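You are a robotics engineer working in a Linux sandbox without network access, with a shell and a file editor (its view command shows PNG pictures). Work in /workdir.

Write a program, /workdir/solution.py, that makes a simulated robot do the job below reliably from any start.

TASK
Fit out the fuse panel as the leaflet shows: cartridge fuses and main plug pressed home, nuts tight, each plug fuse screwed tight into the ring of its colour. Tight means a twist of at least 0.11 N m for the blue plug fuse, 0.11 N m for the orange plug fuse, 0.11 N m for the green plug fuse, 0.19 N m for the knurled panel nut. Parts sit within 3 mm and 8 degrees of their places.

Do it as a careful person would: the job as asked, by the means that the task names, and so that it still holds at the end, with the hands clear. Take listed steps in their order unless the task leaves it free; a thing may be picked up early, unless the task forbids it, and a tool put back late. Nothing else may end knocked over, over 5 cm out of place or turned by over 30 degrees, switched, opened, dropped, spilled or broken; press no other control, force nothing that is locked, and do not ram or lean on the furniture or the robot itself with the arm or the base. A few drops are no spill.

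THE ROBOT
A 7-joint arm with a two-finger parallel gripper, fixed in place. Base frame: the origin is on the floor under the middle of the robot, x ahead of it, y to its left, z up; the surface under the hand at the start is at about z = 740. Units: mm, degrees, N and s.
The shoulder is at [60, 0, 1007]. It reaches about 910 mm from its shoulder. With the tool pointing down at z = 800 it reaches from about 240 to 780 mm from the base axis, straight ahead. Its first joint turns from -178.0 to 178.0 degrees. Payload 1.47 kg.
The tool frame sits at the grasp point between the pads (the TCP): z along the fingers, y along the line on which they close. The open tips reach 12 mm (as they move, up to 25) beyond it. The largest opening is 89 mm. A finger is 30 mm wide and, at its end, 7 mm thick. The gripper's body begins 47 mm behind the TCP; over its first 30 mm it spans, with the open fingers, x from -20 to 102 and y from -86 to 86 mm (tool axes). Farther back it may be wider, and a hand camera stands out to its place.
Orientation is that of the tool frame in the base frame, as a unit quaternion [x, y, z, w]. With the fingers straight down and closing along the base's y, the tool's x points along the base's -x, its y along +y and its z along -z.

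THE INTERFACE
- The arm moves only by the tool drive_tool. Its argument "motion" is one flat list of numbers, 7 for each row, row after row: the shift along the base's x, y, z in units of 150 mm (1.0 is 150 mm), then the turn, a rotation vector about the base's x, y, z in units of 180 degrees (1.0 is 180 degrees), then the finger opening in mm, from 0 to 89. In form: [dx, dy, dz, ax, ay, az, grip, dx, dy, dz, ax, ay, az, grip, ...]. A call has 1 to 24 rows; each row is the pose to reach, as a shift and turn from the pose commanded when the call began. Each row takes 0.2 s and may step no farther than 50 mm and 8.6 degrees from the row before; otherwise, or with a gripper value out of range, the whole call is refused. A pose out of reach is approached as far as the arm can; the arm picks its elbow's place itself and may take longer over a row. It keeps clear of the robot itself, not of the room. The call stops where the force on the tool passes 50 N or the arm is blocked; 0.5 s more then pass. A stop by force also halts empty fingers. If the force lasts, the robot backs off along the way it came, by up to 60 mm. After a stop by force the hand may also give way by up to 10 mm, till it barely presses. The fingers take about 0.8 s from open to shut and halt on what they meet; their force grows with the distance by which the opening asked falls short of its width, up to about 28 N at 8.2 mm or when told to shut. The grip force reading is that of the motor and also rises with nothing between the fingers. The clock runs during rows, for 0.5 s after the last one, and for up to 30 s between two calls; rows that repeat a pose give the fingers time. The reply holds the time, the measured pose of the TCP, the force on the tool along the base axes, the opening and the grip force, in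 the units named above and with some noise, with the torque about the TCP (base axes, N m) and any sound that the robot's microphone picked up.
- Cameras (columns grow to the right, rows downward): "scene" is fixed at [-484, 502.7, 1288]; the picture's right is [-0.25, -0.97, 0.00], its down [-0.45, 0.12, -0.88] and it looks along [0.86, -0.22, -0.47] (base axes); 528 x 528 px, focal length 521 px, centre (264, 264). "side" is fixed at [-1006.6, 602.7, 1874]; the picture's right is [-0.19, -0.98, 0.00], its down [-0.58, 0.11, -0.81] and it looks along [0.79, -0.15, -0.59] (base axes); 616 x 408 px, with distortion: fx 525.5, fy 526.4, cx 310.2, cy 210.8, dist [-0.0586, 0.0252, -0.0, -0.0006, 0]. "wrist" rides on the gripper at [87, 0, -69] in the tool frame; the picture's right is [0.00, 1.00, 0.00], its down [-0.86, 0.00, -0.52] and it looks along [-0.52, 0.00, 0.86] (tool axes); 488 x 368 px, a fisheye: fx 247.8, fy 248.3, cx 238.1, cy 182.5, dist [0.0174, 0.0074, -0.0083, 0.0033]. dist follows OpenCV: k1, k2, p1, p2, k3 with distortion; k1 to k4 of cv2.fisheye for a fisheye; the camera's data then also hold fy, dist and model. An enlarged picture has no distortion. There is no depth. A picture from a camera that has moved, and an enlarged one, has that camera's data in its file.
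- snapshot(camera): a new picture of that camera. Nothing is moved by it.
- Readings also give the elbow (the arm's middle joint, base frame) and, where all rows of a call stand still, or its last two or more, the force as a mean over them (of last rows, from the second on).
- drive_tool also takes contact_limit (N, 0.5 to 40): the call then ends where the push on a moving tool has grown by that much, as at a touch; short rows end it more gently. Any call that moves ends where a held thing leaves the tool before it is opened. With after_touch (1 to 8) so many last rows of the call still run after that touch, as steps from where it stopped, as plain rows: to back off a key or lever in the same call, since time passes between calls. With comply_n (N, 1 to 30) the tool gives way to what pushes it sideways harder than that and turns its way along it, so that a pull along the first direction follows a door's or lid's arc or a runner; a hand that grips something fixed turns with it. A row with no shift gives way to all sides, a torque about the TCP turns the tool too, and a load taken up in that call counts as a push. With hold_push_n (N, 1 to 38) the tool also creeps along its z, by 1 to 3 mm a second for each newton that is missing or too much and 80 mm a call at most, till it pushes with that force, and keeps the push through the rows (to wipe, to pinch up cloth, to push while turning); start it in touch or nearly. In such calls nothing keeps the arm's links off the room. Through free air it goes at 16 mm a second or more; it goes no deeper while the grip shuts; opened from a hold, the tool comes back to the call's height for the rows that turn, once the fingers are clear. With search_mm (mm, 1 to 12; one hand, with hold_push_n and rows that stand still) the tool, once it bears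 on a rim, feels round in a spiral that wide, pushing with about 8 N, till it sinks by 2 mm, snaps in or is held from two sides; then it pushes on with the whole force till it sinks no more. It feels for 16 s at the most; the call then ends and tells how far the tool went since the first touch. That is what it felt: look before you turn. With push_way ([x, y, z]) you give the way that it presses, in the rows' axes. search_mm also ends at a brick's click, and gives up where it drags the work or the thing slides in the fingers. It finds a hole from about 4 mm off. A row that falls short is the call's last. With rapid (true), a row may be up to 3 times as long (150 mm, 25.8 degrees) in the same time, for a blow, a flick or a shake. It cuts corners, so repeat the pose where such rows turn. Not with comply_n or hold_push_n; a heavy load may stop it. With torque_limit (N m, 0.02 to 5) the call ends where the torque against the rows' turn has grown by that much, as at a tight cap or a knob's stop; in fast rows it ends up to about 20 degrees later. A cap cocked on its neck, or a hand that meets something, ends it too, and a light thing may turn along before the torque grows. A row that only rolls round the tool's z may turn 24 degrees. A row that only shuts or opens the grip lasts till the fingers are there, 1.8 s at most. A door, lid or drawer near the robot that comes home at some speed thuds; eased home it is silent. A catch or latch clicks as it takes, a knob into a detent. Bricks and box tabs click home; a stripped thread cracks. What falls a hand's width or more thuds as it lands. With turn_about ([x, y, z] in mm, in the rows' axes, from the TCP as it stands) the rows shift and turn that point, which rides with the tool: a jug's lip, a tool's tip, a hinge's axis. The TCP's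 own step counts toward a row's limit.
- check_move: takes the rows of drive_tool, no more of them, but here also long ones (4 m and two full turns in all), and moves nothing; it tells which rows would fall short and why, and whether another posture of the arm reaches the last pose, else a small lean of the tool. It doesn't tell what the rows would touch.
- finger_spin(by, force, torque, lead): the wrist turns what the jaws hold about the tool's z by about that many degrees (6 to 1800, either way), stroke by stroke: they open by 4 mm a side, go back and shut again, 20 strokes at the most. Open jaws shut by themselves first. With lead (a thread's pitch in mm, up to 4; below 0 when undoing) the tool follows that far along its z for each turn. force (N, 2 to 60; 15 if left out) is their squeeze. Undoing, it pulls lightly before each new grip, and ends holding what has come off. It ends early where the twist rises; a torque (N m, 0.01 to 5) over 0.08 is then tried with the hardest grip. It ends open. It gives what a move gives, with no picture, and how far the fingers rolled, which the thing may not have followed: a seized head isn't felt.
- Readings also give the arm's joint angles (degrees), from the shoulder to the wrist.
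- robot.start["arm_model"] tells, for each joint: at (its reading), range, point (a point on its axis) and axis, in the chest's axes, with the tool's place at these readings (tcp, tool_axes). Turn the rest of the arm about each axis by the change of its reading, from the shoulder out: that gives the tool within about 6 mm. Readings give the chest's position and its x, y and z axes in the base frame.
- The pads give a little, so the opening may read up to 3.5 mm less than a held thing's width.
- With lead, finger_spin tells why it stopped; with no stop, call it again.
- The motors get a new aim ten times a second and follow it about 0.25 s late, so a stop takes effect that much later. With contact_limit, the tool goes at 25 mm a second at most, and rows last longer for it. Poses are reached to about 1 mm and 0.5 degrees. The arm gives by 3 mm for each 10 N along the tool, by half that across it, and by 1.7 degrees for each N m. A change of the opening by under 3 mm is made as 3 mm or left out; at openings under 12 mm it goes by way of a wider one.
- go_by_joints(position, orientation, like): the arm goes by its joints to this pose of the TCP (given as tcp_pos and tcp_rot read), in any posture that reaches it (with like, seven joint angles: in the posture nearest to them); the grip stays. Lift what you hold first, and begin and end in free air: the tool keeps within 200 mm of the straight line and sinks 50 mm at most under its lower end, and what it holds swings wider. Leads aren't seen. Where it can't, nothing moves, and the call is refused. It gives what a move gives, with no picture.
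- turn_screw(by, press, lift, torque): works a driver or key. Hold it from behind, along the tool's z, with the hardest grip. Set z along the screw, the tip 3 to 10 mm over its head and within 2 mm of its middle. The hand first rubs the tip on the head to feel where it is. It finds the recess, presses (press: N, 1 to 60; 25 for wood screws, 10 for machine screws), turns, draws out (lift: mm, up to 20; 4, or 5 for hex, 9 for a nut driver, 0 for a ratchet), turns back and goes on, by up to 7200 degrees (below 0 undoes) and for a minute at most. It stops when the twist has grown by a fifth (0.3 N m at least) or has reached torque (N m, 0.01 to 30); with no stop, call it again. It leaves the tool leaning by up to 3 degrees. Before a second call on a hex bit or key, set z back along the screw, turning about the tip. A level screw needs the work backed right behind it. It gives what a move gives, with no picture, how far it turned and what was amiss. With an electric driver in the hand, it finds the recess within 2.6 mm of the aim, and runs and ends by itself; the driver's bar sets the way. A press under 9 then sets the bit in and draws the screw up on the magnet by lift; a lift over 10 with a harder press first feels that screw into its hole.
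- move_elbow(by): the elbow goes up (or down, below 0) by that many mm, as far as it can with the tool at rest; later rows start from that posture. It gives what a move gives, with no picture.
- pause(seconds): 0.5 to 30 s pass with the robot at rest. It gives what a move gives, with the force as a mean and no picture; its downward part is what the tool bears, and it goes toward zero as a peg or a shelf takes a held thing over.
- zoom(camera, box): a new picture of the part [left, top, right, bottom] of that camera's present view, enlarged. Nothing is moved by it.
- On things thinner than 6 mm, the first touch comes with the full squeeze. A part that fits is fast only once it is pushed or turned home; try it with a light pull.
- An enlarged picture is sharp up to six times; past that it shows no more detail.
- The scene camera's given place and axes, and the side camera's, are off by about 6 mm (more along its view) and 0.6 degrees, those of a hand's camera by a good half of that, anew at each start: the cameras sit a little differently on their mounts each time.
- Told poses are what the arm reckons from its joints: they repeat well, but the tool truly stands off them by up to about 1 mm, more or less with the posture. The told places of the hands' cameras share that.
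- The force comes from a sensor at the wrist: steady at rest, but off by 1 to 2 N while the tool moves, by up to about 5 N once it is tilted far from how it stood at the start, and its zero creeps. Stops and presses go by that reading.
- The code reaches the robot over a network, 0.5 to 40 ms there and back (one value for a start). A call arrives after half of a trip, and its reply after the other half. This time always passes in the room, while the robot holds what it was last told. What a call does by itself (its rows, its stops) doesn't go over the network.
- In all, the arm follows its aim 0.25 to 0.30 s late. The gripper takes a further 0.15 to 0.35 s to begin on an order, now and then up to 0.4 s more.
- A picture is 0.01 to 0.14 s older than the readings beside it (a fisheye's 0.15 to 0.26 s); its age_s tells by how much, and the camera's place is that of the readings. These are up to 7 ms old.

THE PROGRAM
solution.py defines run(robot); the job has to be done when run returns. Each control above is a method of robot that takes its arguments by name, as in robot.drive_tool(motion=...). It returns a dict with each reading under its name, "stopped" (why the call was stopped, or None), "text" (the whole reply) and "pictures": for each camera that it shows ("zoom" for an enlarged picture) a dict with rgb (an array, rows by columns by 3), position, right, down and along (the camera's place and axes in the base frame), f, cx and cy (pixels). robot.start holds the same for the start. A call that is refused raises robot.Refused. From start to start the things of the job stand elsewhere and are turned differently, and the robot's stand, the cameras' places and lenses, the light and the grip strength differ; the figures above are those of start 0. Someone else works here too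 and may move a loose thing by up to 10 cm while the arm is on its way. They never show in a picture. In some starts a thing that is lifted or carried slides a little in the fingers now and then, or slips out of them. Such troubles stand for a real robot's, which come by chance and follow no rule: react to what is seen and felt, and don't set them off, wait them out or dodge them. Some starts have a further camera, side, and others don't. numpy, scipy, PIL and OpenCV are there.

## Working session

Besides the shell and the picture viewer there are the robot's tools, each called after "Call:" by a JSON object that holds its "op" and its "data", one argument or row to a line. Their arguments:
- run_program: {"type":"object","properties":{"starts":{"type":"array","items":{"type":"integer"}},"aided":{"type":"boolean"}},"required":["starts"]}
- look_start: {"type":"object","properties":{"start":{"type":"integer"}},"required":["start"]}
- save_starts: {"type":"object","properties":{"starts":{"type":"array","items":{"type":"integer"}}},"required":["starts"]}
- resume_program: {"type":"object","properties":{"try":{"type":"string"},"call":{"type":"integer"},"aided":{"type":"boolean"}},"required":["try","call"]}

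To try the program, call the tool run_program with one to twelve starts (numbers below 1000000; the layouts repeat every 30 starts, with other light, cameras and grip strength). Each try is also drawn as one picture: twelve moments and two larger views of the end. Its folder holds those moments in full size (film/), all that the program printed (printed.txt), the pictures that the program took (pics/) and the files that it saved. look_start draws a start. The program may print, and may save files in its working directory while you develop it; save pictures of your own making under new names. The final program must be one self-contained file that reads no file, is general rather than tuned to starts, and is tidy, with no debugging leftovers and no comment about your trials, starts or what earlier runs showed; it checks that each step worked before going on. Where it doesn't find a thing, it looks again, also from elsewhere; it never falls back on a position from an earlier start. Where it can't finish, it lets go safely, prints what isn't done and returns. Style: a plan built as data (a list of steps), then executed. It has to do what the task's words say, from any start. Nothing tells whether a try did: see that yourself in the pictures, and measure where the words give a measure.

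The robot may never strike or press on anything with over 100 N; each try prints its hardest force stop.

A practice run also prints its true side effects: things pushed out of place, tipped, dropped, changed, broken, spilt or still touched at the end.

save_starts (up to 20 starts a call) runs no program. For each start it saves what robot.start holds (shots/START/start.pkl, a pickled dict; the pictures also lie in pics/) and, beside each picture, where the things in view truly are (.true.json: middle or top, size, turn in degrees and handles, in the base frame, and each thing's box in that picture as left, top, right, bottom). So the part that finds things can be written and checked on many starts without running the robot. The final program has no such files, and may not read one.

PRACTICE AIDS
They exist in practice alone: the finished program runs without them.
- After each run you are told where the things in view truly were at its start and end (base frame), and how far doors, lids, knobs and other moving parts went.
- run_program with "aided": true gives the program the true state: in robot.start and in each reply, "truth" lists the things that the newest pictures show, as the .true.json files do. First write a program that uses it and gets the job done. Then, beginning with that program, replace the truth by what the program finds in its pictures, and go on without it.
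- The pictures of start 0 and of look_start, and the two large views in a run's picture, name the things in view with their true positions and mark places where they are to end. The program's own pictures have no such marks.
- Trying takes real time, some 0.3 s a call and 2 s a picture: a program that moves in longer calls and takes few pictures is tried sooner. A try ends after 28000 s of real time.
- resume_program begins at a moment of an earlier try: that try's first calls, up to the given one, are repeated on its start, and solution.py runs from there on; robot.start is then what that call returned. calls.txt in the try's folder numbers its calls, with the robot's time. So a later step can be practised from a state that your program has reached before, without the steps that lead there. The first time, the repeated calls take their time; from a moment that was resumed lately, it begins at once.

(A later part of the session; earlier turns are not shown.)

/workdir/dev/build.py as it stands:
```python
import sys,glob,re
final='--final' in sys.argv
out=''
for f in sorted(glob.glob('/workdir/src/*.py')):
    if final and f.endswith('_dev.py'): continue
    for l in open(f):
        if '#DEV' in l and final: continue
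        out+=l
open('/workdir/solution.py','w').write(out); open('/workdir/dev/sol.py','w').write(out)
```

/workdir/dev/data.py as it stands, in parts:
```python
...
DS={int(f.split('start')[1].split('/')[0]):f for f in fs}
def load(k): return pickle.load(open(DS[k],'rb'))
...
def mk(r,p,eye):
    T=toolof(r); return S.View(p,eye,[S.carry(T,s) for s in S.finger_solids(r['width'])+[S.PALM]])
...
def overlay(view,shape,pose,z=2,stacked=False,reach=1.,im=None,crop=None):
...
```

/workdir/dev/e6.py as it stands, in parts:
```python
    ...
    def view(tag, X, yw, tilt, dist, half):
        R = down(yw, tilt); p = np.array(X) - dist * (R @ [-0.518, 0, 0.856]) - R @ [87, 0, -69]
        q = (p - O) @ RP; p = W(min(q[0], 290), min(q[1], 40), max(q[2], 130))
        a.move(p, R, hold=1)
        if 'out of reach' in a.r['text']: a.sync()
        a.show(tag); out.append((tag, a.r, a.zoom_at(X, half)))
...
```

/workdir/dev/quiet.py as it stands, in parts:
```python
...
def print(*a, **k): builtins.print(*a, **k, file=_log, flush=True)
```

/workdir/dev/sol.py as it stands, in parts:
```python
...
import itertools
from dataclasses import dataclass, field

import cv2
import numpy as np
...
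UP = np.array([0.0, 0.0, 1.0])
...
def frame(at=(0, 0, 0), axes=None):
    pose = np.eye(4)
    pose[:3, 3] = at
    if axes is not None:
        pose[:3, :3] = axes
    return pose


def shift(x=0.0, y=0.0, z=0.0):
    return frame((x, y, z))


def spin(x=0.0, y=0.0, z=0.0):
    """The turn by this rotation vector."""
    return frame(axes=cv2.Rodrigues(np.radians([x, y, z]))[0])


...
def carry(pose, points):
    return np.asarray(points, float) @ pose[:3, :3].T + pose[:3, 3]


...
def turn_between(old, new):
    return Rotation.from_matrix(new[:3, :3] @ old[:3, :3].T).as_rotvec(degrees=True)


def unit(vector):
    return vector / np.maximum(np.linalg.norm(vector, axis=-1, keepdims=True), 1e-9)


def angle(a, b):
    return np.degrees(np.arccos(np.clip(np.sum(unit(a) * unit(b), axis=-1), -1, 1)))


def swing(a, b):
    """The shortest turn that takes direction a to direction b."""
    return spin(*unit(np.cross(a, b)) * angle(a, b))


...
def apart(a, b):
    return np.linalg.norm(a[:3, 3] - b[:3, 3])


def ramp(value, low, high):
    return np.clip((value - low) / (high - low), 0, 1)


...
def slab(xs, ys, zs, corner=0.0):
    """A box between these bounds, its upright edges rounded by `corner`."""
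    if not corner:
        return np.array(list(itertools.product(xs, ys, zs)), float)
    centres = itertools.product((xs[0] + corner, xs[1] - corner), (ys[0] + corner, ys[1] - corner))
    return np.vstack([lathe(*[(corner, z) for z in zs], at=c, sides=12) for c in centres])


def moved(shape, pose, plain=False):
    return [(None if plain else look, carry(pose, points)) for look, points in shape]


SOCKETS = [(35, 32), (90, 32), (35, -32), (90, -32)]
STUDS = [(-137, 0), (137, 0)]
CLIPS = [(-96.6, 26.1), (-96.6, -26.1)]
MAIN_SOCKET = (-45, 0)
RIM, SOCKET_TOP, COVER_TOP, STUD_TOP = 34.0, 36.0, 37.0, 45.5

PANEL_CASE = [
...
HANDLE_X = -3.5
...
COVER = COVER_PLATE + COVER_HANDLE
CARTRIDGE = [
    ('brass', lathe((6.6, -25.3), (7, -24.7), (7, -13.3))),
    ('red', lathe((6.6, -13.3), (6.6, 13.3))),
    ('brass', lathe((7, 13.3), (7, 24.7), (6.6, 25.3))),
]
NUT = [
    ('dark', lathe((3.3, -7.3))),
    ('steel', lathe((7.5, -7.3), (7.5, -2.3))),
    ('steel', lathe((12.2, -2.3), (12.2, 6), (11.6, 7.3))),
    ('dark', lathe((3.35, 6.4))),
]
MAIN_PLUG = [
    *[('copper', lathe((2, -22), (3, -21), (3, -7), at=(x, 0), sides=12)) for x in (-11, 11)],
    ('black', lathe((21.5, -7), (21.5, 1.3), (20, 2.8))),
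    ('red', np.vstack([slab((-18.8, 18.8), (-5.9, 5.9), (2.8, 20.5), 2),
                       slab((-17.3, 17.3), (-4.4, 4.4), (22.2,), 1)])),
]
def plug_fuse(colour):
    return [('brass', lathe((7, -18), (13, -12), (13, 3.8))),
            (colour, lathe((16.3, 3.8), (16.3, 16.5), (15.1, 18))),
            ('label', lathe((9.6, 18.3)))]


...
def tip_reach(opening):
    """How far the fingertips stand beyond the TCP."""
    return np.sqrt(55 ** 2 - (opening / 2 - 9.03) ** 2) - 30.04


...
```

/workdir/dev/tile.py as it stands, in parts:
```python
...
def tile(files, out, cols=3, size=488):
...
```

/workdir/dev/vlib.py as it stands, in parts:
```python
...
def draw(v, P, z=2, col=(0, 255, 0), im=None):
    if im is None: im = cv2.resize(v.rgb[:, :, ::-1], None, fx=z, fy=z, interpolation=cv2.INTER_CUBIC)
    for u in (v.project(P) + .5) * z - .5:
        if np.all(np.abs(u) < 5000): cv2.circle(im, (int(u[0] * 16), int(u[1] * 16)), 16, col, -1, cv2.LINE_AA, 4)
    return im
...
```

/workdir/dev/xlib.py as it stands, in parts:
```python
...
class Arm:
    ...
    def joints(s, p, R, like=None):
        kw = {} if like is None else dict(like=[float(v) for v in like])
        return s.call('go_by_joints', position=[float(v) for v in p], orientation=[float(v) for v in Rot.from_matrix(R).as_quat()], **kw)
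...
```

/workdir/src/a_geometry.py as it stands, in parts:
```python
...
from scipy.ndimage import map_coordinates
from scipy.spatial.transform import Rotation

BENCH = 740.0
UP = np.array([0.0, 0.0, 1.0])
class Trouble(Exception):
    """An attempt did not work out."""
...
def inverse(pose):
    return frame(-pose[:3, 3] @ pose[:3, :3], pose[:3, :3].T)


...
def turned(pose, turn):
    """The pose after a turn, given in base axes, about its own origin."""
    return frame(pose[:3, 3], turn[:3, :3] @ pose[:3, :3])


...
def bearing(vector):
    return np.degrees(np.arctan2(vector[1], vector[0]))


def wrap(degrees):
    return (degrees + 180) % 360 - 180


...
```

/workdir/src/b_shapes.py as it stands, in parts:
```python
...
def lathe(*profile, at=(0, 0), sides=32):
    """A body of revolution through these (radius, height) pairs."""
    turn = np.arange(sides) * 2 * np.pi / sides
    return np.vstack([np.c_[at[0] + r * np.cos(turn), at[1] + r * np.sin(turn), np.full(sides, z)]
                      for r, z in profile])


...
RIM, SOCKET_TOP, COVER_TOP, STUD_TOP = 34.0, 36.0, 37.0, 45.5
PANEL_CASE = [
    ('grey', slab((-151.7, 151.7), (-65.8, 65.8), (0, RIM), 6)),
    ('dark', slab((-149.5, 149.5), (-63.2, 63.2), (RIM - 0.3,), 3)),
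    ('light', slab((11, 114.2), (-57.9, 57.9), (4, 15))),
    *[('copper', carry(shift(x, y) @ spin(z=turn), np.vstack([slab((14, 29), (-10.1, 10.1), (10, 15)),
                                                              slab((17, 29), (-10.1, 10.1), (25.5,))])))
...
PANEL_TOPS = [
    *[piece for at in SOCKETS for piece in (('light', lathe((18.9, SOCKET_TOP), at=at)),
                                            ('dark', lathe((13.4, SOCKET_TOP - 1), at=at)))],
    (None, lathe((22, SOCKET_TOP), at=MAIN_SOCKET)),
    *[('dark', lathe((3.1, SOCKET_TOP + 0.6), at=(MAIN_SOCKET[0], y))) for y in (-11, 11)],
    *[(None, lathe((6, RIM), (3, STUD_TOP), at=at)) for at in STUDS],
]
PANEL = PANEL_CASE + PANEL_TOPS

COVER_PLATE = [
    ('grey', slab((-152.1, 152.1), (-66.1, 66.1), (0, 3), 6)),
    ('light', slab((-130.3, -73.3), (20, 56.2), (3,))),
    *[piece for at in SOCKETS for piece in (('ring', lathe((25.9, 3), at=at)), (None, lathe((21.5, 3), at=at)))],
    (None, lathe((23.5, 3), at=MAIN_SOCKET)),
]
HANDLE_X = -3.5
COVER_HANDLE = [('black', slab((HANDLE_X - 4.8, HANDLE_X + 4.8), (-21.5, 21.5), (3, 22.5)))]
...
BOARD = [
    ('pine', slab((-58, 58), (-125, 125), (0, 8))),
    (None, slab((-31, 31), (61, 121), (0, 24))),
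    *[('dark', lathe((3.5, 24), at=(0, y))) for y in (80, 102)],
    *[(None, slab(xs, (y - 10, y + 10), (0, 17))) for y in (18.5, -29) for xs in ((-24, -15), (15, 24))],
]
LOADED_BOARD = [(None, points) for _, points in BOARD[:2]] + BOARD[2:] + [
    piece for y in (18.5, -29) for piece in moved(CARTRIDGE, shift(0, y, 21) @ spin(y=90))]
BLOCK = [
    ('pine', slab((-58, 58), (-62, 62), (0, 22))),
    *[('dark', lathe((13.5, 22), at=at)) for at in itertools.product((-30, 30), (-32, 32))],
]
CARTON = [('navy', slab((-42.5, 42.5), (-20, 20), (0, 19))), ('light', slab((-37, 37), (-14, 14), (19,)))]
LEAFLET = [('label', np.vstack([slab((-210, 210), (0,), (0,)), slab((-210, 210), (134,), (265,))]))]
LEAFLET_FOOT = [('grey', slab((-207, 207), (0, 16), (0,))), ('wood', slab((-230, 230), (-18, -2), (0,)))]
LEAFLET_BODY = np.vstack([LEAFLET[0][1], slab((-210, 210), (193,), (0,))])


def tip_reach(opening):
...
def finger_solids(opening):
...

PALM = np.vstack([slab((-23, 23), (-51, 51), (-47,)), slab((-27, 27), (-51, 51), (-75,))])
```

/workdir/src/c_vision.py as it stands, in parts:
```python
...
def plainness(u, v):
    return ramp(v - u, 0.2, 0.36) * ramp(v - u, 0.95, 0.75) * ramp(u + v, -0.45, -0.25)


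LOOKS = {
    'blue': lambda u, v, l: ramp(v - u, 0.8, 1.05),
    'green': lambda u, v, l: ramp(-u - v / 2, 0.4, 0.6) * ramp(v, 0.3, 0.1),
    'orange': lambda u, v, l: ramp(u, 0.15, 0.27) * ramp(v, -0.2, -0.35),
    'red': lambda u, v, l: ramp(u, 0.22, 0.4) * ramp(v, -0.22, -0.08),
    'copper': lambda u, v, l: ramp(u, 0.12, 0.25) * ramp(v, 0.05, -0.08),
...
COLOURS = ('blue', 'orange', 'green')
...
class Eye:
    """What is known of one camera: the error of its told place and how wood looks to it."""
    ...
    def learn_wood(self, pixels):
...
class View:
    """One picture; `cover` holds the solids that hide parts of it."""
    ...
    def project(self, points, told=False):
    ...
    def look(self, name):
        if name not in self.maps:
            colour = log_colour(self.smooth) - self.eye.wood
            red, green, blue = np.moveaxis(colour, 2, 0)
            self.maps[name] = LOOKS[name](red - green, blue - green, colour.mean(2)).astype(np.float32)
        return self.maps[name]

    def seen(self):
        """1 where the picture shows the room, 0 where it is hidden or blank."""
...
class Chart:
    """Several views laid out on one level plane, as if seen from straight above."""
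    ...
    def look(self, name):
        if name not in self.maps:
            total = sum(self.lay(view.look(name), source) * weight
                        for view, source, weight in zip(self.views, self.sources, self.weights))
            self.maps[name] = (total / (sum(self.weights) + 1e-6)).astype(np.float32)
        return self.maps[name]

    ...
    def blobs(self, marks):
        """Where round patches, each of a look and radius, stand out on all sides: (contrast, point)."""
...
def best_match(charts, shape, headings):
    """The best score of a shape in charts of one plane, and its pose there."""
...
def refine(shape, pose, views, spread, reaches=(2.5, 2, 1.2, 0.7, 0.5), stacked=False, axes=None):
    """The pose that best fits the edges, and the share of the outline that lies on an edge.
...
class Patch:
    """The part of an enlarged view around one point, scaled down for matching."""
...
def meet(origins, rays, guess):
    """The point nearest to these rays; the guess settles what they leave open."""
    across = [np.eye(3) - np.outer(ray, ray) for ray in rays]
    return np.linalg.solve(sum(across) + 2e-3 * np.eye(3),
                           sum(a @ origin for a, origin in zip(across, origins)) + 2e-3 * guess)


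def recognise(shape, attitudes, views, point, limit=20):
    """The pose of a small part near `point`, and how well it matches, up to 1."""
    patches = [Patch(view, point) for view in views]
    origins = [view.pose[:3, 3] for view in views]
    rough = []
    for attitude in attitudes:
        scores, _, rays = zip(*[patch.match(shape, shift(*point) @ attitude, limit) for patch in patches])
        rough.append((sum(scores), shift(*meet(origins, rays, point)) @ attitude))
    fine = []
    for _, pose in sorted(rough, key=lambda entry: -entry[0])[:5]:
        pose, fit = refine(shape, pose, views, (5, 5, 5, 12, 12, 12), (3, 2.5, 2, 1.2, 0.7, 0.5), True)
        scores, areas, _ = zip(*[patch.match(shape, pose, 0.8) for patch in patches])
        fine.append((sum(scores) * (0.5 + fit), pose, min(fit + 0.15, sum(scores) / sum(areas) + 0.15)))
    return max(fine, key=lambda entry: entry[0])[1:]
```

```bash
cd /workdir; cat > src/d_parts.py <<'E'


# ---------------------------------------------------------------- parts

@dataclass(frozen=True, eq=False)
class Grip:
    """A way to hold a part: the tool's pose in the part's frame."""
    tool: np.ndarray
    width: float
    cost: float
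    direct: bool  # whether the part can go to its seat like this


def grips(anchor, width, turns, pitches, depths, natural=0, direct=180, cost=0.0):
    """Grips round an anchor point, turned about the part's axis and pitched about the closing line."""
    made = []
    for turn, pitch, depth in itertools.product(turns, pitches, depths):
        lean = abs(pitch - natural)
        for slide in (0, -7, 7) if lean and depth == depths[0] else (0,):
            tool = shift(*anchor) @ spin(z=turn) @ spin(y=pitch) @ DOWN @ shift(slide, 0, depth - tip_reach(width))
            made.append(Grip(tool, width, cost + 0.3 * lean + 2 * abs(depth - depths[0]) + abs(slide), lean <= direct))
    return made


def attitudes(tilts, spins=(0,)):
    """Ways to lie on the bench: each tilt toward all sides, with these turns about the own axis."""
    return [spin(z=heading) @ spin(x=tilt) @ spin(z=own) for tilt in tilts for own in spins
            for heading in range(0, 360, 360 if tilt in (0, 180) else 24)]


@dataclass(frozen=True, eq=False)
class Kind:
    name: str
    shape: list
    marks: list  # sets of (look, radius) by which it shows from afar
    usual: list  # attitudes to try first
    others: list
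    twins: list  # turns that leave it as it was
    grips: list
    rests: list  # tilts at which it stays put when set down, the best first
    entry: float  # how far above its seat it first meets the panel
    inside: float  # how far above its seat it is sure to have found its way in
    push: float  # the force with which it is put in
    round: bool = True

    @cached_property
    def points(self):
        return np.vstack([points for _, points in self.shape])

    @cached_property
    def radius(self):
        return np.linalg.norm(self.points, axis=1).max()

    @cached_property
    def cloud(self):
        return np.vstack([scatter(points, 6 if self.radius < 50 else 12) for _, points in self.shape])

    def tidy(self, pose):
        """The same pose; a round part is spun so that its x axis is level."""
        if not self.round or abs(pose[2, 2]) > 0.9999:
            return pose
        level = unit(np.cross(UP, pose[:3, 2]))
        return frame(pose[:3, 3], np.c_[level, np.cross(pose[:3, 2], level), pose[:3, 2]])

    def nearest(self, pose, seat):
        """The pose on the seat that takes the least turning from this one."""
        twins = [seat @ twin for twin in self.twins]
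        goal = max(twins, key=lambda twin: np.sum(twin[:3, :3] * pose[:3, :3]))
        if self.round:
            return frame(seat[:3, 3], (swing(pose[:3, 2], goal[:3, 2]) @ pose)[:3, :3])
        return goal

    def miss(self, pose, seat):
        """How far the part is off its seat: sideways, upward, and in degrees."""
        goal = self.nearest(pose, seat)
        off = pose[:3, 3] - goal[:3, 3]
        return np.hypot(*off[:2]), off[2], np.linalg.norm(turn_between(goal, pose))


ALL_ROUND = [spin(z=turn) for turn in range(0, 360, 15)]
ANY_PITCH = range(-170, 181, 10)

CARTRIDGE_FUSE = Kind(
    'cartridge fuse', CARTRIDGE, marks=[[('red', 10), ('brass', 24)]],
    usual=attitudes([90])[:8], others=attitudes([0, 35, 65]),
    twins=[flip @ twin for flip in (np.eye(4), DOWN) for twin in ALL_ROUND],
    grips=grips((0, 0, 0), 13.7, [0], range(10, 171, 10), (2.5, 4), natural=90, direct=0),
    rests=[90], entry=9.5, inside=6.8, push=3.5)
PANEL_COVER = Kind(
    'cover', COVER, marks=[], usual=[], others=[], twins=[np.eye(4)],
    grips=(grips((HANDLE_X, 0, 13), 10, [90, 270], [0], (8,))
           + grips((HANDLE_X, 0, 13), 42.5, [0, 180], [0], (8,), cost=60)),
    rests=[0], entry=12, inside=4, push=4, round=False)
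PANEL_NUT = Kind(
    'nut', NUT, marks=[[('steel', 11), ('foreign', 12)], [('shine', 11)]],
    usual=attitudes([0]), others=attitudes([20, 45, 70, 90, 120, 150, 180]), twins=ALL_ROUND,
    grips=grips((0, 0, 2.5), 23.7, [0], ANY_PITCH, (5.5, 3.5), direct=0),
    rests=[0, 90], entry=8.8, inside=7.2, push=3)
PLUG_FUSES = {colour: Kind(
    f'{colour} plug fuse', plug_fuse(colour), marks=[[(colour, 16)]],
    usual=attitudes([0]), others=attitudes([25, 55, 80, 110, 145, 180]), twins=ALL_ROUND,
    grips=grips((0, 0, 11), 32.9, [0], ANY_PITCH, (5, 3), direct=50),
    rests=[0, 80], entry=19, inside=10, push=3.5) for colour in COLOURS}
PLUG = Kind(
    'main plug', MAIN_PLUG, marks=[[('red', 19), ('black', 22)], [('black', 20)]],
    usual=attitudes([0], range(0, 180, 20)), others=attitudes([38, 125]) + attitudes([38, 75, 125, 180], (45, 90, 135)),
    twins=[np.eye(4), spin(z=180)],
    grips=(grips((0, 0, 13), 11.8, [0], [0], (7,))
           + grips((0, 0, 14), 11.8, [0], [-20, -10, 10, 20], (3.5,), cost=4)
           + grips((0, 0, -2), 42.6, range(0, 180, 15), ANY_PITCH, (4,), direct=40, cost=25)),
    rests=[38], entry=13.5, inside=9.5, push=9, round=False)
KINDS = [CARTRIDGE_FUSE, PLUG, *PLUG_FUSES.values(), PANEL_NUT]
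E
python3 - <<'E'
s=open('/workdir/src/a_geometry.py').read()
s=s.replace("from dataclasses import dataclass, field\n","from dataclasses import dataclass\nfrom functools import cached_property\n")
s+='''

DOWN = spin(x=180)
'''
open('/workdir/src/a_geometry.py','w').write(s)
s=open('/workdir/src/b_shapes.py').read()
s=s.replace('''def moved(shape''','''def scatter(solid, spacing):
    """Points all over a convex solid, about this far apart."""
    corners = solid[np.unique(np.round(solid / spacing * 1.5), axis=0, return_index=True)[1]]
    shares = np.linspace(0, 1, int(np.ptp(solid, axis=0).max() / spacing * 1.5) + 2)[:, None, None, None]
    points = np.vstack([corners, (corners + shares * (corners[:, None] - corners)).reshape(-1, 3)])
    kept = np.unique(np.round(points / spacing), axis=0, return_index=True)[1]
    return np.vstack([corners, points[kept[kept >= len(corners)]]])


def moved(shape''')
s=s.replace('''def moved(shape, pose, plain=False):
    return [(None if plain else look, carry(pose, points)) for look, points in shape]
''','''def moved(shape, pose, plain=False):
    return [(None if plain else look, carry(pose, points)) for look, points in shape]


def standing_on(look, shape, margin):
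    """The shape with a rim of its surroundings."""
    points = np.vstack([points for _, points in shape])
    low, high = points.min(0) - margin, points.max(0) + margin
    return [(look, slab((low[0], high[0]), (low[1], high[1]), (0,)))] + shape
''')
open('/workdir/src/b_shapes.py','w').write(s)
s=open('/workdir/src/c_vision.py').read()
s=s.replace("""    'pale':""","""    'foreign': lambda *colour: 1 - np.maximum(LOOKS['wood'](*colour), LOOKS['pine'](*colour)),
    'shine': lambda u, v, l: plainness(u, v) * ramp(l - v + u, -0.8, 0.8),
    'pale':""")
a=s.index("def recognise(")
s=s[:a]+'''def recognise(shape, guesses, views, limit, spread=(5, 5, 5, 12, 12, 12), axes=None):
    """The pose of a small part within `limit` mm of one of the guesses, and how well it matches, up to 1."""
    point = guesses[0][:3, 3]
    patches = [Patch(view, point) for view in views]
    origins = [view.pose[:3, 3] for view in views]
    rough = []
    for guess in guesses:
        scores, _, rays = zip(*[patch.match(shape, guess, limit) for patch in patches])
        rough.append((sum(scores), frame(meet(origins, rays, point), guess[:3, :3])))
    fine = []
    for _, pose in sorted(rough, key=lambda entry: -entry[0])[:4]:
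        pose, fit = refine(shape, pose, views, spread, (3, 2.5, 2, 1.2, 0.7, 0.5), True, axes)
        scores, areas, _ = zip(*[patch.match(shape, pose, 0.8) for patch in patches])
        match = sum(scores) / max(sum(areas), 100)
        fine.append((sum(scores) * (0.5 + fit), pose, min(fit, match), fit, match))
    return max(fine, key=lambda entry: entry[0])[1:]
'''
open('/workdir/src/c_vision.py','w').write(s)
E
python3 dev/build.py; cd dev; cat > k10.py <<'E'
from data import *
from sol import *
cal=pickle.load(open('cal.pkl','rb')); ims=[]; rng=np.random.default_rng(0)
KN={'cartridge fuse':CARTRIDGE_FUSE,'knurled panel nut':PANEL_NUT,'main plug':PLUG,**{k.name:k for k in PLUG_FUSES.values()}}
print({k.name:(len(k.grips),len(k.usual),len(k.others),len(k.cloud)) for k in KINDS+[PANEL_COVER]})
R={}
for k in DS:
    D=load(k); eye=Eye(D['views'][0][2]); eye.learn_wood(np.vstack([v[2]['rgb'].reshape(-1,3) for v in D['views'][:3]])); eye.fix,P=cal[k]
    for v in D['views']:
        if v[0] not in KN: continue
        K=KN[v[0]]; t=v[3]; V=mk(v[1],v[2],eye); c=np.array(t['centre'],float); g=c+np.r_[rng.normal(0,5,2),0]; t0=time.time()
        pose,q,f,m=recognise(K.shape,[shift(*g)@a for a in K.usual],[V],20); q0=q
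        if q<.55 or t['tilt']>9: pose,q,f,m=recognise(K.shape,[shift(*g)@a for a in K.usual+K.others],[V],20)
        tilt=angle(pose[:3,2],UP); d=pose[:3,3]-c; ray=unit(c-V.pose[:3,3]); lat=np.linalg.norm(d-ray*(d@ray))
        R.setdefault(K.name[-4:]+K.name[:2],[]).append([q,f,m,lat,abs(tilt-(90 if K is CARTRIDGE_FUSE else t['tilt']))])
        if q0<.55 or t['tilt']>9 or lat>2:
            print(k,v[0],'true tilt',t['tilt'],'-> %.0f q0 %.2f q %.2f fit %.2f match %.2f lat %.1f %.1fs'%(tilt,q0,q,f,m,lat,time.time()-t0)); ims.append(overlay(V,K.shape,pose,1,True))
for n,r in R.items(): print(n,np.median(r,0),np.min(r,0)[:3],np.max(r,0)[3:])
tile(ims[:24],'../pics/t.png',6,260)
E
python3 k10.py
```

```text
{'cartridge fuse': (66, 8, 31, 147), 'main plug': (1285, 9, 168, 291), 'blue plug fuse': (142, 1, 76, 301), 'orange plug fuse': (142, 1, 76, 301), 'green plug fuse': (142, 1, 76, 301), 'nut': (142, 1, 91, 108), 'cover': (4, 0, 0, 481)}
6 main plug true tilt 125 -> 124 q0 -0.24 q 0.38 fit 0.78 match 0.38 lat 1.3 2.7s
6 orange plug fuse true tilt 0 -> 0 q0 0.76 q 0.76 fit 0.88 match 0.76 lat 2.5 0.1s
7 main plug true tilt 0 -> 2 q0 0.42 q 0.42 fit 0.86 match 0.42 lat 0.6 2.8s
7 knurled panel nut true tilt 0 -> 2 q0 0.81 q 0.81 fit 0.99 match 0.81 lat 3.2 0.1s
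7 knurled panel nut true tilt 53 -> 52 q0 0.34 q 0.70 fit 0.73 match 0.70 lat 1.3 0.9s
7 orange plug fuse true tilt 0 -> 1 q0 0.84 q 0.84 fit 0.97 match 0.84 lat 5.4 0.1s
7 green plug fuse true tilt 80 -> 76 q0 0.16 q 0.73 fit 0.73 match 0.84 lat 1.9 1.1s
8 main plug true tilt 0 -> 2 q0 0.38 q 0.38 fit 0.88 match 0.38 lat 0.6 2.6s
9 main plug true tilt 125 -> 123 q0 -0.21 q 0.26 fit 0.72 match 0.26 lat 0.4 2.7s
10 knurled panel nut true tilt 11 -> 23 q0 0.72 q 0.58 fit 0.58 match 0.78 lat 1.1 0.8s
11 main plug true tilt 0 -> 3 q0 0.54 q 0.54 fit 0.89 match 0.54 lat 1.6 2.7s
11 green plug fuse true tilt 0 -> 0 q0 0.89 q 0.89 fit 0.93 match 0.89 lat 2.2 0.1s
14 main plug true tilt 0 -> 2 q0 0.55 q 0.55 fit 0.90 match 0.55 lat 0.3 2.7s
15 knurled panel nut true tilt 0 -> 2 q0 0.74 q 0.74 fit 0.94 match 0.74 lat 2.1 0.1s
17 main plug true tilt 0 -> 2 q0 0.50 q 0.50 fit 0.86 match 0.50 lat 0.4 2.8s
plugma [0.63 0.89 0.63 0.67 1.64] [0.26 0.72 0.26] [1.57 3.13]
nutnu [0.81 0.96 0.81 1.   1.53] [0.58 0.58 0.7 ] [ 3.24 11.86]
fuseca [0.78 0.98 0.78 0.84 0.24] [0.76 0.96 0.76] [1.72 0.53]
fusebl [0.83 0.97 0.83 0.87 0.2 ] [0.77 0.78 0.77] [1.95 0.47]
fusegr [0.86 0.93 0.86 0.86 0.2 ] [0.72 0.73 0.72] [2.24 3.63]
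fuseor [0.8  0.92 0.8  0.9  0.28] [0.75 0.88 0.75] [5.36 0.6 ]
```

View /workdir/pics/t.png

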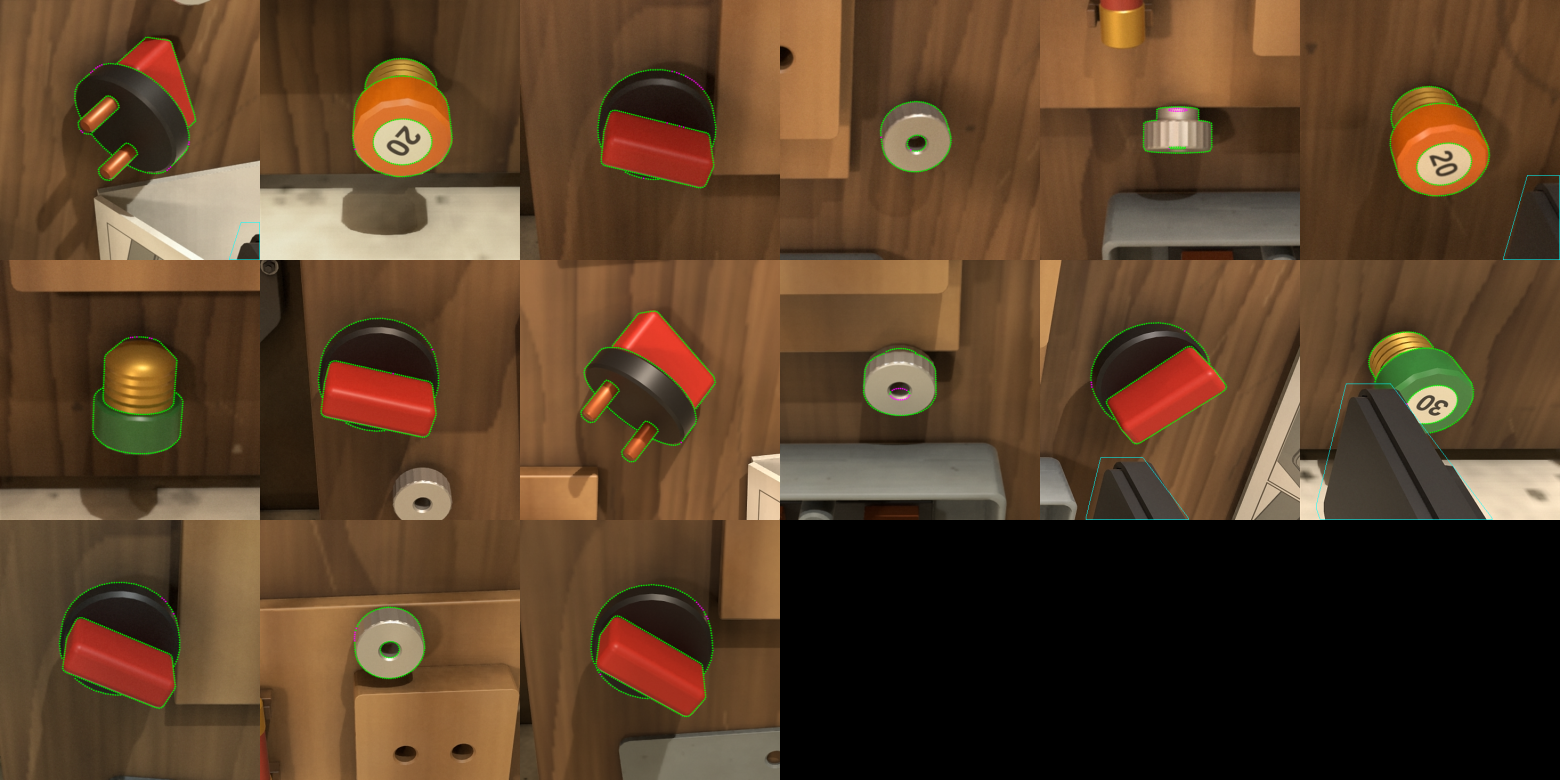

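```bash
cd /workdir; python3 - <<'E'
s=open('src/c_vision.py').read()
s=s.replace("        fine.append((sum(scores) * (0.5 + fit), pose, min(fit, match), fit, match))","        fine.append((sum(scores) * (0.5 + fit), pose, fit * ramp(match, 0, 0.3)))")
open('src/c_vision.py','w').write(s)
s=open('src/b_shapes.py').read()
a=s.index("LOADED_BOARD ="); b=s.index("BLOCK = [")
s=s[:a]+'''BOARD_SIGN = [('wood', slab((-72, 72), (-139, 139), (0,)))] + BOARD[:1] + BOARD[2:4]
'''+s[b:]
s=s.replace('''PANEL = PANEL_CASE + PANEL_TOPS
''','''PANEL = PANEL_CASE + PANEL_TOPS
PANEL_SOLIDS = [
    slab((-152, 152), (-66, 66), (0, 10)),
    *[slab((-152, 152), (63 * side, 66 * side), (0, RIM)) for side in (-1, 1)],
    *[slab((149 * side, 152 * side), (-66, 66), (0, RIM)) for side in (-1, 1)],
    *[points for _, points in PANEL[2:]],
]
''')
s=s.replace('''PALM = np.vstack([slab((-23, 23), (-51, 51), (-47,)), slab((-27, 27), (-51, 51), (-75,))])
''','''PALM = np.vstack([slab((-23, 23), (-51, 51), (-47,)), slab((-27, 27), (-51, 51), (-75,))])
HAND_SOLIDS = [
    np.vstack([slab((-23, 23), (-51, 51), (-47,)), slab((-37, 37), (-51, 51), (-152,))]),
    slab((-57, -34), (-18, 18), (-122, -83)),
    slab((30, 110), (-14, 14), (-102, -64)),
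    slab((-50, 50), (-52, 52), (-300, -170)),
]


@cache
def hand_cloud(opening):
    """Points on the two pads, and on the rest of the hand."""
    fingers = finger_solids(opening)
    return (np.vstack([scatter(solid, 6) for solid in fingers[:2]]),
            np.vstack([scatter(solid, 22) for solid in fingers[2:] + HAND_SOLIDS]))
''')
open('src/b_shapes.py','w').write(s)
s=open('src/a_geometry.py').read()
s=s.replace("from dataclasses import dataclass\nfrom functools import cached_property\n","from dataclasses import dataclass, replace\nfrom functools import cache, cached_property\nfrom typing import Callable, Optional\n")
s=s.replace("from scipy.spatial.transform import Rotation\n","from scipy.spatial.transform import Rotation\nfrom scipy.stats import siegelslopes\n")
s=s.replace('''    return frame(-pose[:3, 3] @ pose[:3, :3], pose[:3, :3].T)''','''    return np.linalg.inv(pose)''')
open('src/a_geometry.py','w').write(s)
s=open('src/d_parts.py').read()
s=s.replace("    direct: bool  # whether the part can go to its seat like this\n","").replace("natural=0, direct=180, cost","natural=0, cost").replace(", lean <= direct))","))")
import re
s=re.sub(r", direct=\d+","",s)
s=s.replace("""    rests: list  # tilts""","""    stature: float  # how high it stands on the bench
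    lean: float  # how far the tool may lean as it puts the part in
    rests: list  # tilts""")
s=s.replace("rests=[90]","stature=20, lean=6, rests=[90]").replace("rests=[0], entry=12","stature=22, lean=9, rests=[0], entry=12").replace("rests=[0, 90]","stature=15, lean=7, rests=[0, 90]").replace("rests=[0, 80]","stature=36, lean=51, rests=[0, 80]").replace("rests=[38]","stature=44, lean=35, rests=[38]")
s=s.replace('''    def tidy(self, pose):''','''    def resting(self, tilt):
        """The poses in which it lies at this tilt on a floor through the origin."""
        lift = -carry(spin(x=tilt), self.points)[:, 2].min()
        return shift(z=lift) @ spin(x=tilt) @ np.array(self.twins)

    def tidy(self, pose):''')
open('src/d_parts.py','w').write(s)
E
cat > src/e_motion.py <<'E'


# ---------------------------------------------------------------- the arm

SHOULDER = np.array([60.0, 0.0, 1007.0])
LONGEST_STRETCH, MOST_ROLL, MOST_LEAN = 648.0, 170.0, 52.0
GIVE = np.array([0.22, 0.22, 0.55])  # mm for each newton


def outward(points):
    return unit((points - SHOULDER) * (1, 1, 0))


def posture(tools):
    """How far the wrist is from the shoulder, the last joint's angle, and the tool's lean: in all and sideways."""
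    at, x, z = tools[..., :3, 3], tools[..., :3, 0], tools[..., :3, 2]
    ahead = outward(at)
    across = unit(ahead - z * np.sum(ahead * z, axis=-1, keepdims=True))
    stretch = np.linalg.norm(at - 247 * z - 76 * across - SHOULDER, axis=-1)
    roll = np.degrees(np.arctan2(np.sum(np.cross(across, x) * z, axis=-1), np.sum(across * x, axis=-1)))
    return stretch, roll, angle(z, -UP), np.abs(angle(z, np.cross(UP, ahead)) - 90)


def strain(tools):
    """How awkward these poses are for the arm; infinite if they are beyond it."""
    stretch, roll, lean, sideways = posture(tools)
    cost = (0.2 * lean + sideways * (0.15 + ramp(stretch, 560, 640)) + 15 * ramp(np.abs(roll), 140, MOST_ROLL)
            + 30 * ramp(stretch, 590, LONGEST_STRETCH) ** 2 + 30 * ramp(stretch, 400, 300))
    able = (stretch < LONGEST_STRETCH) & (stretch > 290) & (lean < MOST_LEAN) & (np.abs(roll) + sideways < MOST_ROLL)
    return np.where(able, cost, np.inf)


def within_reach(tool):
    """The pose, drawn in toward the robot if the arm would be fully stretched."""
    while posture(tool)[0] > LONGEST_STRETCH - 4 and np.hypot(*(tool[:3, 3] - SHOULDER)[:2]) > 300:
        tool = shift(*-outward(tool[:3, 3])) @ tool
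    return tool


def stance(tool):
    """A pose as its place, its lean (a rotation vector) and its roll from the way the arm points."""
    lean = swing(-UP, tool[:3, 2])
    yaw = bearing(lean[:3, :3].T @ tool[:3, 0])
    return np.r_[tool[:3, 3], turn_between(np.eye(4), lean)[:2], wrap(bearing(outward(tool[:3, 3])) - yaw)]


def from_stance(values):
    at, lean, roll = values[:3], values[3:5], values[5]
    return shift(*at) @ spin(*lean) @ spin(z=bearing(outward(at)) - roll) @ DOWN


def glide(stances, stride=36.0):
    """Rows through these stances, with a short halt at each."""
    rows = []
    for start, end in zip(stances, stances[1:]):
        way = end - start
        swept = abs(wrap(bearing(outward(end[:3])) - bearing(outward(start[:3]))) - way[5])
        count = int(np.ceil(max(np.linalg.norm(way[:3]) / stride, np.hypot(swept, np.hypot(*way[3:5])) / 7.2)))
        if count:
            rows += [from_stance(start + way * min(1, row / count)) for row in range(1, count + 2)]
    return rows or [from_stance(stances[-1])]


def line(start, end, stride):
    """Rows straight from one pose to another."""
    way, turn = end[:3, 3] - start[:3, 3], turn_between(start, end)
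    count = max(1, int(np.ceil(max(np.linalg.norm(way) / stride, np.linalg.norm(turn) / 7))))
    return [shift(*way * row / count) @ turned(start, spin(*turn * row / count)) for row in range(1, count + 1)]


class Arm:
    """Drives the tool, and keeps the pose last asked for (aim) beside the one last read (pose)."""

    def __init__(self, robot):
        self.robot, self.opening = robot, min(89.0, robot.start['width'])
        self.note(robot.start)
        self.aim = self.pose

    def note(self, reply):
        self.reply = reply
        self.pose = frame(reply['tcp_pos'], Rotation.from_quat(reply['tcp_rot']).as_matrix())
        self.force, self.twist = np.array(reply['contact_force']), reply['moment'][2]
        self.width, self.joints = reply['width'], reply['joint angles']

    @property
    def holding(self):
        return self.opening == 0 and self.width > 4

    @property
    def stance(self):
        """The stance of the aim, with the roll on the side where the last joint is."""
        values = stance(self.aim)
        values[5] = self.joints[6] + wrap(values[5] - self.joints[6])
        return values

    def call(self, control, **arguments):
        try:
            return getattr(self.robot, control)(**arguments)
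        except self.robot.Refused as refusal:
            raise Trouble(f'{control} was refused: {refusal}') from refusal

    def drive(self, poses, **limits):
        """Runs through the poses, in as many calls as it takes. False if it was stopped on the way."""
        poses = list(poses)
        while poses:
            rows, swept, last = [], 0.0, self.aim
            while poses and len(rows) < 24 and swept < 155:
                swept += np.linalg.norm(turn_between(last, poses[0]))
                last = poses.pop(0)
                rows.append([*(last[:3, 3] - self.aim[:3, 3]) / 150, *turn_between(self.aim, last) / 180, self.opening])
            self.note(self.call('drive_tool', motion=[float(value) for row in rows for value in row], **limits))
            trace(self, rows, last, limits)  #DEV
            if self.reply['stopped'] or 'out of reach' in self.reply['text']:
                self.aim = self.pose
                return False
            self.aim = last
        return True

    def rest(self, rows=2):
        self.drive([self.aim] * rows)

    def fingers(self, opening):
        opening = float(np.clip(opening, 0, 89))
        if opening != self.opening:
            self.opening = opening
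            self.rest(1)

    def reach(self, goal, stride=30.0, **limits):
        """Goes straight to a pose, making up for the little by which the arm now stands off its aim."""
        lag = np.clip(self.aim[:3, 3] - self.pose[:3, 3], -2, 2)
        aim = shift(*lag) @ turned(goal, spin(*np.clip(turn_between(self.pose, self.aim), -1, 1) * 0.5))
        return self.drive(line(self.aim, aim, stride), **limits)

    def bear(self, force, unloaded):
        """Pushes straight down, step by step, up to this force; then eases off where it is."""
        for _ in range(16):
            missing = (0, 0, force + 1) - (self.force - unloaded)
            if missing[2] < 1.5:
                break
            step = np.clip(-missing * GIVE, (-2, -2, -4.5), (2, 2, 0))
            if not self.drive(line(self.aim, shift(*step) @ self.aim, 3)):
                break
        reached = self.pose
        self.drive(line(self.aim, reached, 8))
        return reached

    def straighten(self):
        """Brings the elbow back up over the line from shoulder to hand. For free air only."""
        if max(abs(self.joints[2]), abs(self.joints[4]) - 20) > 35:
            heading = bearing(outward(self.aim[:3, 3]))
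            like = [heading, 0, 0, 110, 0, 80, stance(self.aim)[5]]
            self.note(self.call('go_by_joints', position=self.aim[:3, 3].tolist(), like=[float(v) for v in like],
                                orientation=Rotation.from_matrix(self.aim[:3, :3]).as_quat().tolist()))
            self.aim = self.pose


class Camera:
    """The camera on the hand."""

    def __init__(self, arm):
        self.arm = arm
        picture = arm.reply['pictures']['wrist']
        self.eye = Eye(picture)
        self.first = self.view(picture)
        self.mount = inverse(arm.pose) @ self.first.told

    def view(self, picture):
        hand = [carry(self.arm.pose, solid) for solid in finger_solids(self.arm.width) + [PALM]]
        return View(picture, self.eye, hand)

    def snapshot(self):
        return self.view(self.arm.call('snapshot', camera='wrist')['pictures']['wrist'])

    def close_up(self, point, radius):
        """A picture of what lies within this radius of the point."""
        local = carry(inverse(self.arm.pose @ self.mount), point)
        half = max(30.0, self.first.focal[0] * radius / np.linalg.norm(local))
        if half > 170:
            return self.snapshot()
        size = np.array(self.first.size[::-1])
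        middle = np.clip(self.first.project(carry(self.first.told, local), told=True), half, size - half)
        box = [int(round(edge)) for edge in (*middle - half, *middle + half)]
        return self.view(self.arm.call('zoom', camera='wrist', box=box)['pictures']['zoom'])

    def aimed_at(self, point, tool, distance):
        """The tool's pose, turned as given, in which the camera looks at the point from this far."""
        camera = tool[:3, :3] @ self.mount[:3]
        return frame(point - distance * camera[:, 2] - camera[:, 3], tool[:3, :3])


class Terrain:
    """A map of how high things stand, to tell how much room the hand has."""

    STEP, CORNER, SIZE = 1.5, np.array([-720.0, -480.0]), (660, 860)

    def __init__(self, ground, solids):
        self.to_map = np.diag([1 / self.STEP, 1 / self.STEP, 1, 1]) @ shift(*-self.CORNER) @ inverse(ground)
        heights = np.zeros(self.SIZE, np.float32)
        for solid in sorted((carry(self.to_map, solid) for solid in solids), key=lambda solid: solid[:, 2].max()):
            outline = cv2.convexHull(np.round(solid[:, :2] * 16).astype(np.int32))
            cv2.fillConvexPoly(heights, outline, float(solid[:, 2].max()), shift=4)
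        self.tight, self.easy, self.wide = (
            cv2.dilate(heights, cv2.getStructuringElement(cv2.MORPH_ELLIPSE, (size, size))) for size in (3, 9, 15))

    def above(self, heights, poses, points):
        """For each pose, how far the lowest of these points, carried by it, is above the map."""
        maps = (self.to_map @ np.reshape(poses, (-1, 4, 4))).astype(np.float32)
        x, y, z = np.moveaxis(maps[:, :3, :3] @ points.T.astype(np.float32) + maps[:, :3, 3:], 1, 0)
        rows, columns = (np.clip(v + 0.5, 0, size - 1).astype(int) for v, size in zip((y, x), self.SIZE))
        return (z - heights[rows, columns]).min(axis=1)

    def height(self, point):
        return point[2] - self.above(self.tight, shift(*point), np.zeros((1, 3)))[0]

    def room(self, tools, opening, pads_on=None):
        pads, rest = hand_cloud(round(opening))
        return np.minimum(self.above(self.tight if pads_on is None else pads_on, tools, pads),
                          self.above(self.wide, tools, rest) - 5)

    def crowding(self, tools, width, gap):
        """The cost of holding something this wide at these poses, and of coming and going with the gap open."""
        if not len(tools):
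            return np.zeros(0)
        room = np.min([self.room(tools, width), self.room(tools, width + gap),
                       *[self.room(tools @ shift(z=-back), width + gap) for back in (12, 30, 55)]], axis=0)
        snug = self.room(tools, width + gap, self.easy)
        return np.where(room > 0.8, 12 * ramp(room, 3.5, 0.8) + 15 * (snug < 0.8), np.inf)
E
cat > src/f_bench.py <<'E'


# ---------------------------------------------------------------- what is known of the bench

COVER_SEAT = shift(z=RIM)
LEVEL = (4, 4, 0.01, 0.01, 0.01, 4)  # the spread of something that lies flat


@dataclass(eq=False)
class Sighting:
    kind: Kind
    point: np.ndarray
    contrast: float


def find_cover_roughly(views):
    """Where the cover lies, from pictures taken anywhere, and how sure that is."""
    charts = [Chart([view], shift(380, 150, BENCH + 3), (520, 650), 5) for view in views]
    return best_match(charts, standing_on('wood', COVER_PLATE, 18), range(0, 360, 7))


class Bench:
    """The panel, the things around it and where loose parts were seen."""

    def __init__(self, panel):
        self.panel = panel
        self.cover = None  # its pose, while it lies neither in the hand nor on its seat
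        self.fitted = {}  # by step: (kind, pose in the panel's frame)
        self.fixtures, self.sightings, self.barren = {}, [], []

    def chart(self, views, height, step=4):
        return Chart(views, self.panel @ shift(-50, -40, height), (540, 270), step)

    def panel_shape(self):
        lids = [pose for kind, pose in self.fitted.values() if kind is PANEL_COVER]
        shape = PANEL
        if lids:
            shape = PANEL_CASE[:1] + moved(COVER_PLATE, lids[0]) + PANEL_TOPS + moved(COVER_HANDLE, lids[0], True)
        return shape + [piece for kind, pose in self.fitted.values()
                        if kind is not PANEL_COVER and (pose[2, 3] > RIM or not lids)
                        for piece in moved(kind.shape, pose, plain=True)]

    def search_panel(self, views, headings):
        shape = standing_on('wood', self.panel_shape(), 18)
        score, pose = best_match([self.chart(views, 30)], shape, headings)
        log('search panel', score, pose[:3, 3])  #DEV
        if score < 0.2:
            raise Trouble('the panel is not to be seen')
        self.panel = pose @ shift(z=-30)

    def follow_panel(self, views):
        """The panel's pose as these views show it, or None. Keeps its place on the bench up to date."""
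        pose, fit = refine(self.panel_shape(), self.panel, views, (3, 3, 1.5, 0.25, 0.25, 1),
                           (5, 3.5, 2, 1.2, 0.8, 0.6), axes=self.panel)
        log('follow panel', fit, six(inverse(self.panel) @ pose))  #DEV
        draw('panel', views, self.panel_shape(), pose)  #DEV
        if fit < 0.4:
            return None
        self.panel = shift(*pose[:2, 3], BENCH) @ spin(z=bearing(pose[:3, 0]))
        return pose

    def map_room(self, views):
        """Finds the wall and the leaflet, the two tall things near the work."""
        chart = Chart(views, self.panel @ shift(340, -50), (160, 180), 2)
        rise = cv2.Sobel(cv2.GaussianBlur(chart.look('pale'), (0, 0), 1.5), -1, 1, 0)
        rise *= cv2.erode(chart.seen, np.ones((9, 9)))
        foot = carry(inverse(self.panel), chart.points[np.arange(len(rise)), rise.argmax(axis=1)])
        slope, distance = siegelslopes(foot[:, 0], foot[:, 1])
        wall = self.panel @ shift(distance) @ spin(z=-np.degrees(np.arctan(slope)))
        _, leaflet = best_match([Chart(views, self.panel @ shift(0, 140), (400, 130), 3)],
                                LEAFLET_FOOT, np.arange(-24, 25, 2))
        leaflet, _ = refine(LEAFLET, leaflet, views, (10, 10, 0.01, 0.01, 0.01, 2), (12, 8, 4, 2))
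        self.fixtures['wall'] = [carry(wall, slab((0, 400), (-700, 700), (900,)))]
        self.fixtures['leaflet'] = [carry(leaflet, points) for points in LEAFLET_SOLIDS]
        self.fixtures['unseen'] = [carry(self.panel, slab((-900, 600), (250, 700), (300,)))]
        for view in views:
            view.cover += [carry(leaflet, LEAFLET_BODY), carry(wall, slab((0, 60), (-300, 250), (0,)))]
        log('wall', distance, slope, 'leaflet', six(inverse(self.panel) @ leaflet))  #DEV

    def map_things(self, views):
        """Finds the low things that the hand has to keep clear of, and the cover if it is loose."""
        for name, shape, sign, height, headings in (
                ('board', BOARD, BOARD_SIGN, 10, range(-30, 31, 5)),
                ('block', BLOCK, standing_on(None, BLOCK, 15), 22, range(-42, 45, 7)),
                ('carton', CARTON, standing_on('wood', CARTON, 15), 19, range(-90, 90, 12))):
            score, pose = best_match([self.chart(views, height)], sign, headings)
            if score > 0.2:
                pose, _ = refine(shape, pose @ shift(z=-height), views, LEVEL, (8, 5, 3, 2))
                self.fixtures[name] = [carry(pose, points) for _, points in shape]
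            log(name, score, six(inverse(self.panel) @ pose))  #DEV
        if all(kind is not PANEL_COVER for kind, _ in self.fitted.values()):
            sign = standing_on(None, COVER_PLATE, 18)
            score, pose = max((best_match([self.chart(views, height, 5)], sign, range(0, 360, 8))
                               for height in (3, COVER_TOP + 5)), key=lambda entry: entry[0])
            pose, fit = refine(COVER, pose @ shift(z=-3), views, (8, 8, 20, 4, 4, 5), (12, 9, 6, 4, 2, 1.5))
            self.cover = pose if fit > 0.4 else None
            log('cover', score, fit, six(inverse(self.panel) @ pose))  #DEV

    def spot_parts(self, views):
        """Lists the places that look like loose parts. What a surer kind explains counts for less."""
        taken = [(kind, (self.panel @ pose)[:3, 3]) for kind, pose in self.fitted.values()]
        self.sightings = []
        for kind in KINDS:
            chart = self.chart(views, 0.7 * kind.stature + 5, 2.5)
            others = [sighting.point for sighting in self.sightings if sighting.contrast > 0.2]
            for rank, marks in enumerate(kind.marks):
                for contrast, point in sorted(chart.blobs(marks), key=lambda blob: -blob[0])[:6]:
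                    known = [at for other, at in taken if other is kind or at[2] > BENCH + COVER_TOP]
                    known += [sighting.point for sighting in self.sightings if sighting.kind is kind]
                    if not near(point, known, 24):
                        doubt = rank + near(point, others, 24) + 2 * near(point, self.barren, 15)
                        self.sightings.append(Sighting(kind, point, contrast * 0.3 ** doubt))
        log('sightings', [(s.kind.name[:5], round(float(s.contrast), 2), *carry(inverse(self.panel), s.point)[:2].round().astype(int).tolist()) for s in self.sightings if s.contrast > .12])  #DEV

    def forget(self, point):
        self.sightings = [sighting for sighting in self.sightings if not near(sighting.point, [point], 28)]

    def terrain(self, loose=True, but=None):
        """The map of everything on the bench, with or without the loose parts, and without the one at `but`."""
        solids = [solid for group in self.fixtures.values() for solid in group]
        solids += [carry(self.panel, solid) for solid in PANEL_SOLIDS]
        placed = [(kind, self.panel @ pose) for kind, pose in self.fitted.values()]
        if self.cover is not None and (but is None or not near(but, [self.cover[:3, 3]], 1)):
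            placed.append((PANEL_COVER, self.cover))
        solids += [carry(pose, points) for kind, pose in placed for _, points in kind.shape]
        if loose:
            floor = Terrain(self.panel, solids)
            for sighting in self.sightings:
                if sighting.contrast > 0.15 and (but is None or not near(but, [sighting.point], 28)):
                    top = min(floor.height(sighting.point), BENCH + COVER_TOP) + sighting.kind.stature
                    solids.append(lathe((sighting.kind.marks[0][0][1] + 5, top), at=sighting.point[:2], sides=12))
        return Terrain(self.panel, solids)


def near(point, others, distance):
    return any(np.hypot(*(point - other)[:2]) < distance for other in others)
E
python3 - <<'E'
s=open('/workdir/src/b_shapes.py').read()
s=s.replace('''LEAFLET_BODY = np.vstack([LEAFLET[0][1], slab((-210, 210), (193,), (0,))])
''','''LEAFLET_BODY = np.vstack([LEAFLET[0][1], slab((-210, 210), (193,), (0,))])
LEAFLET_SOLIDS = [slab((-212, 212), (y - 2, 195), (2 * y + 10,)) for y in range(0, 135, 5)]
''')
open('/workdir/src/b_shapes.py','w').write(s)
E
```

```text
(no output)
```

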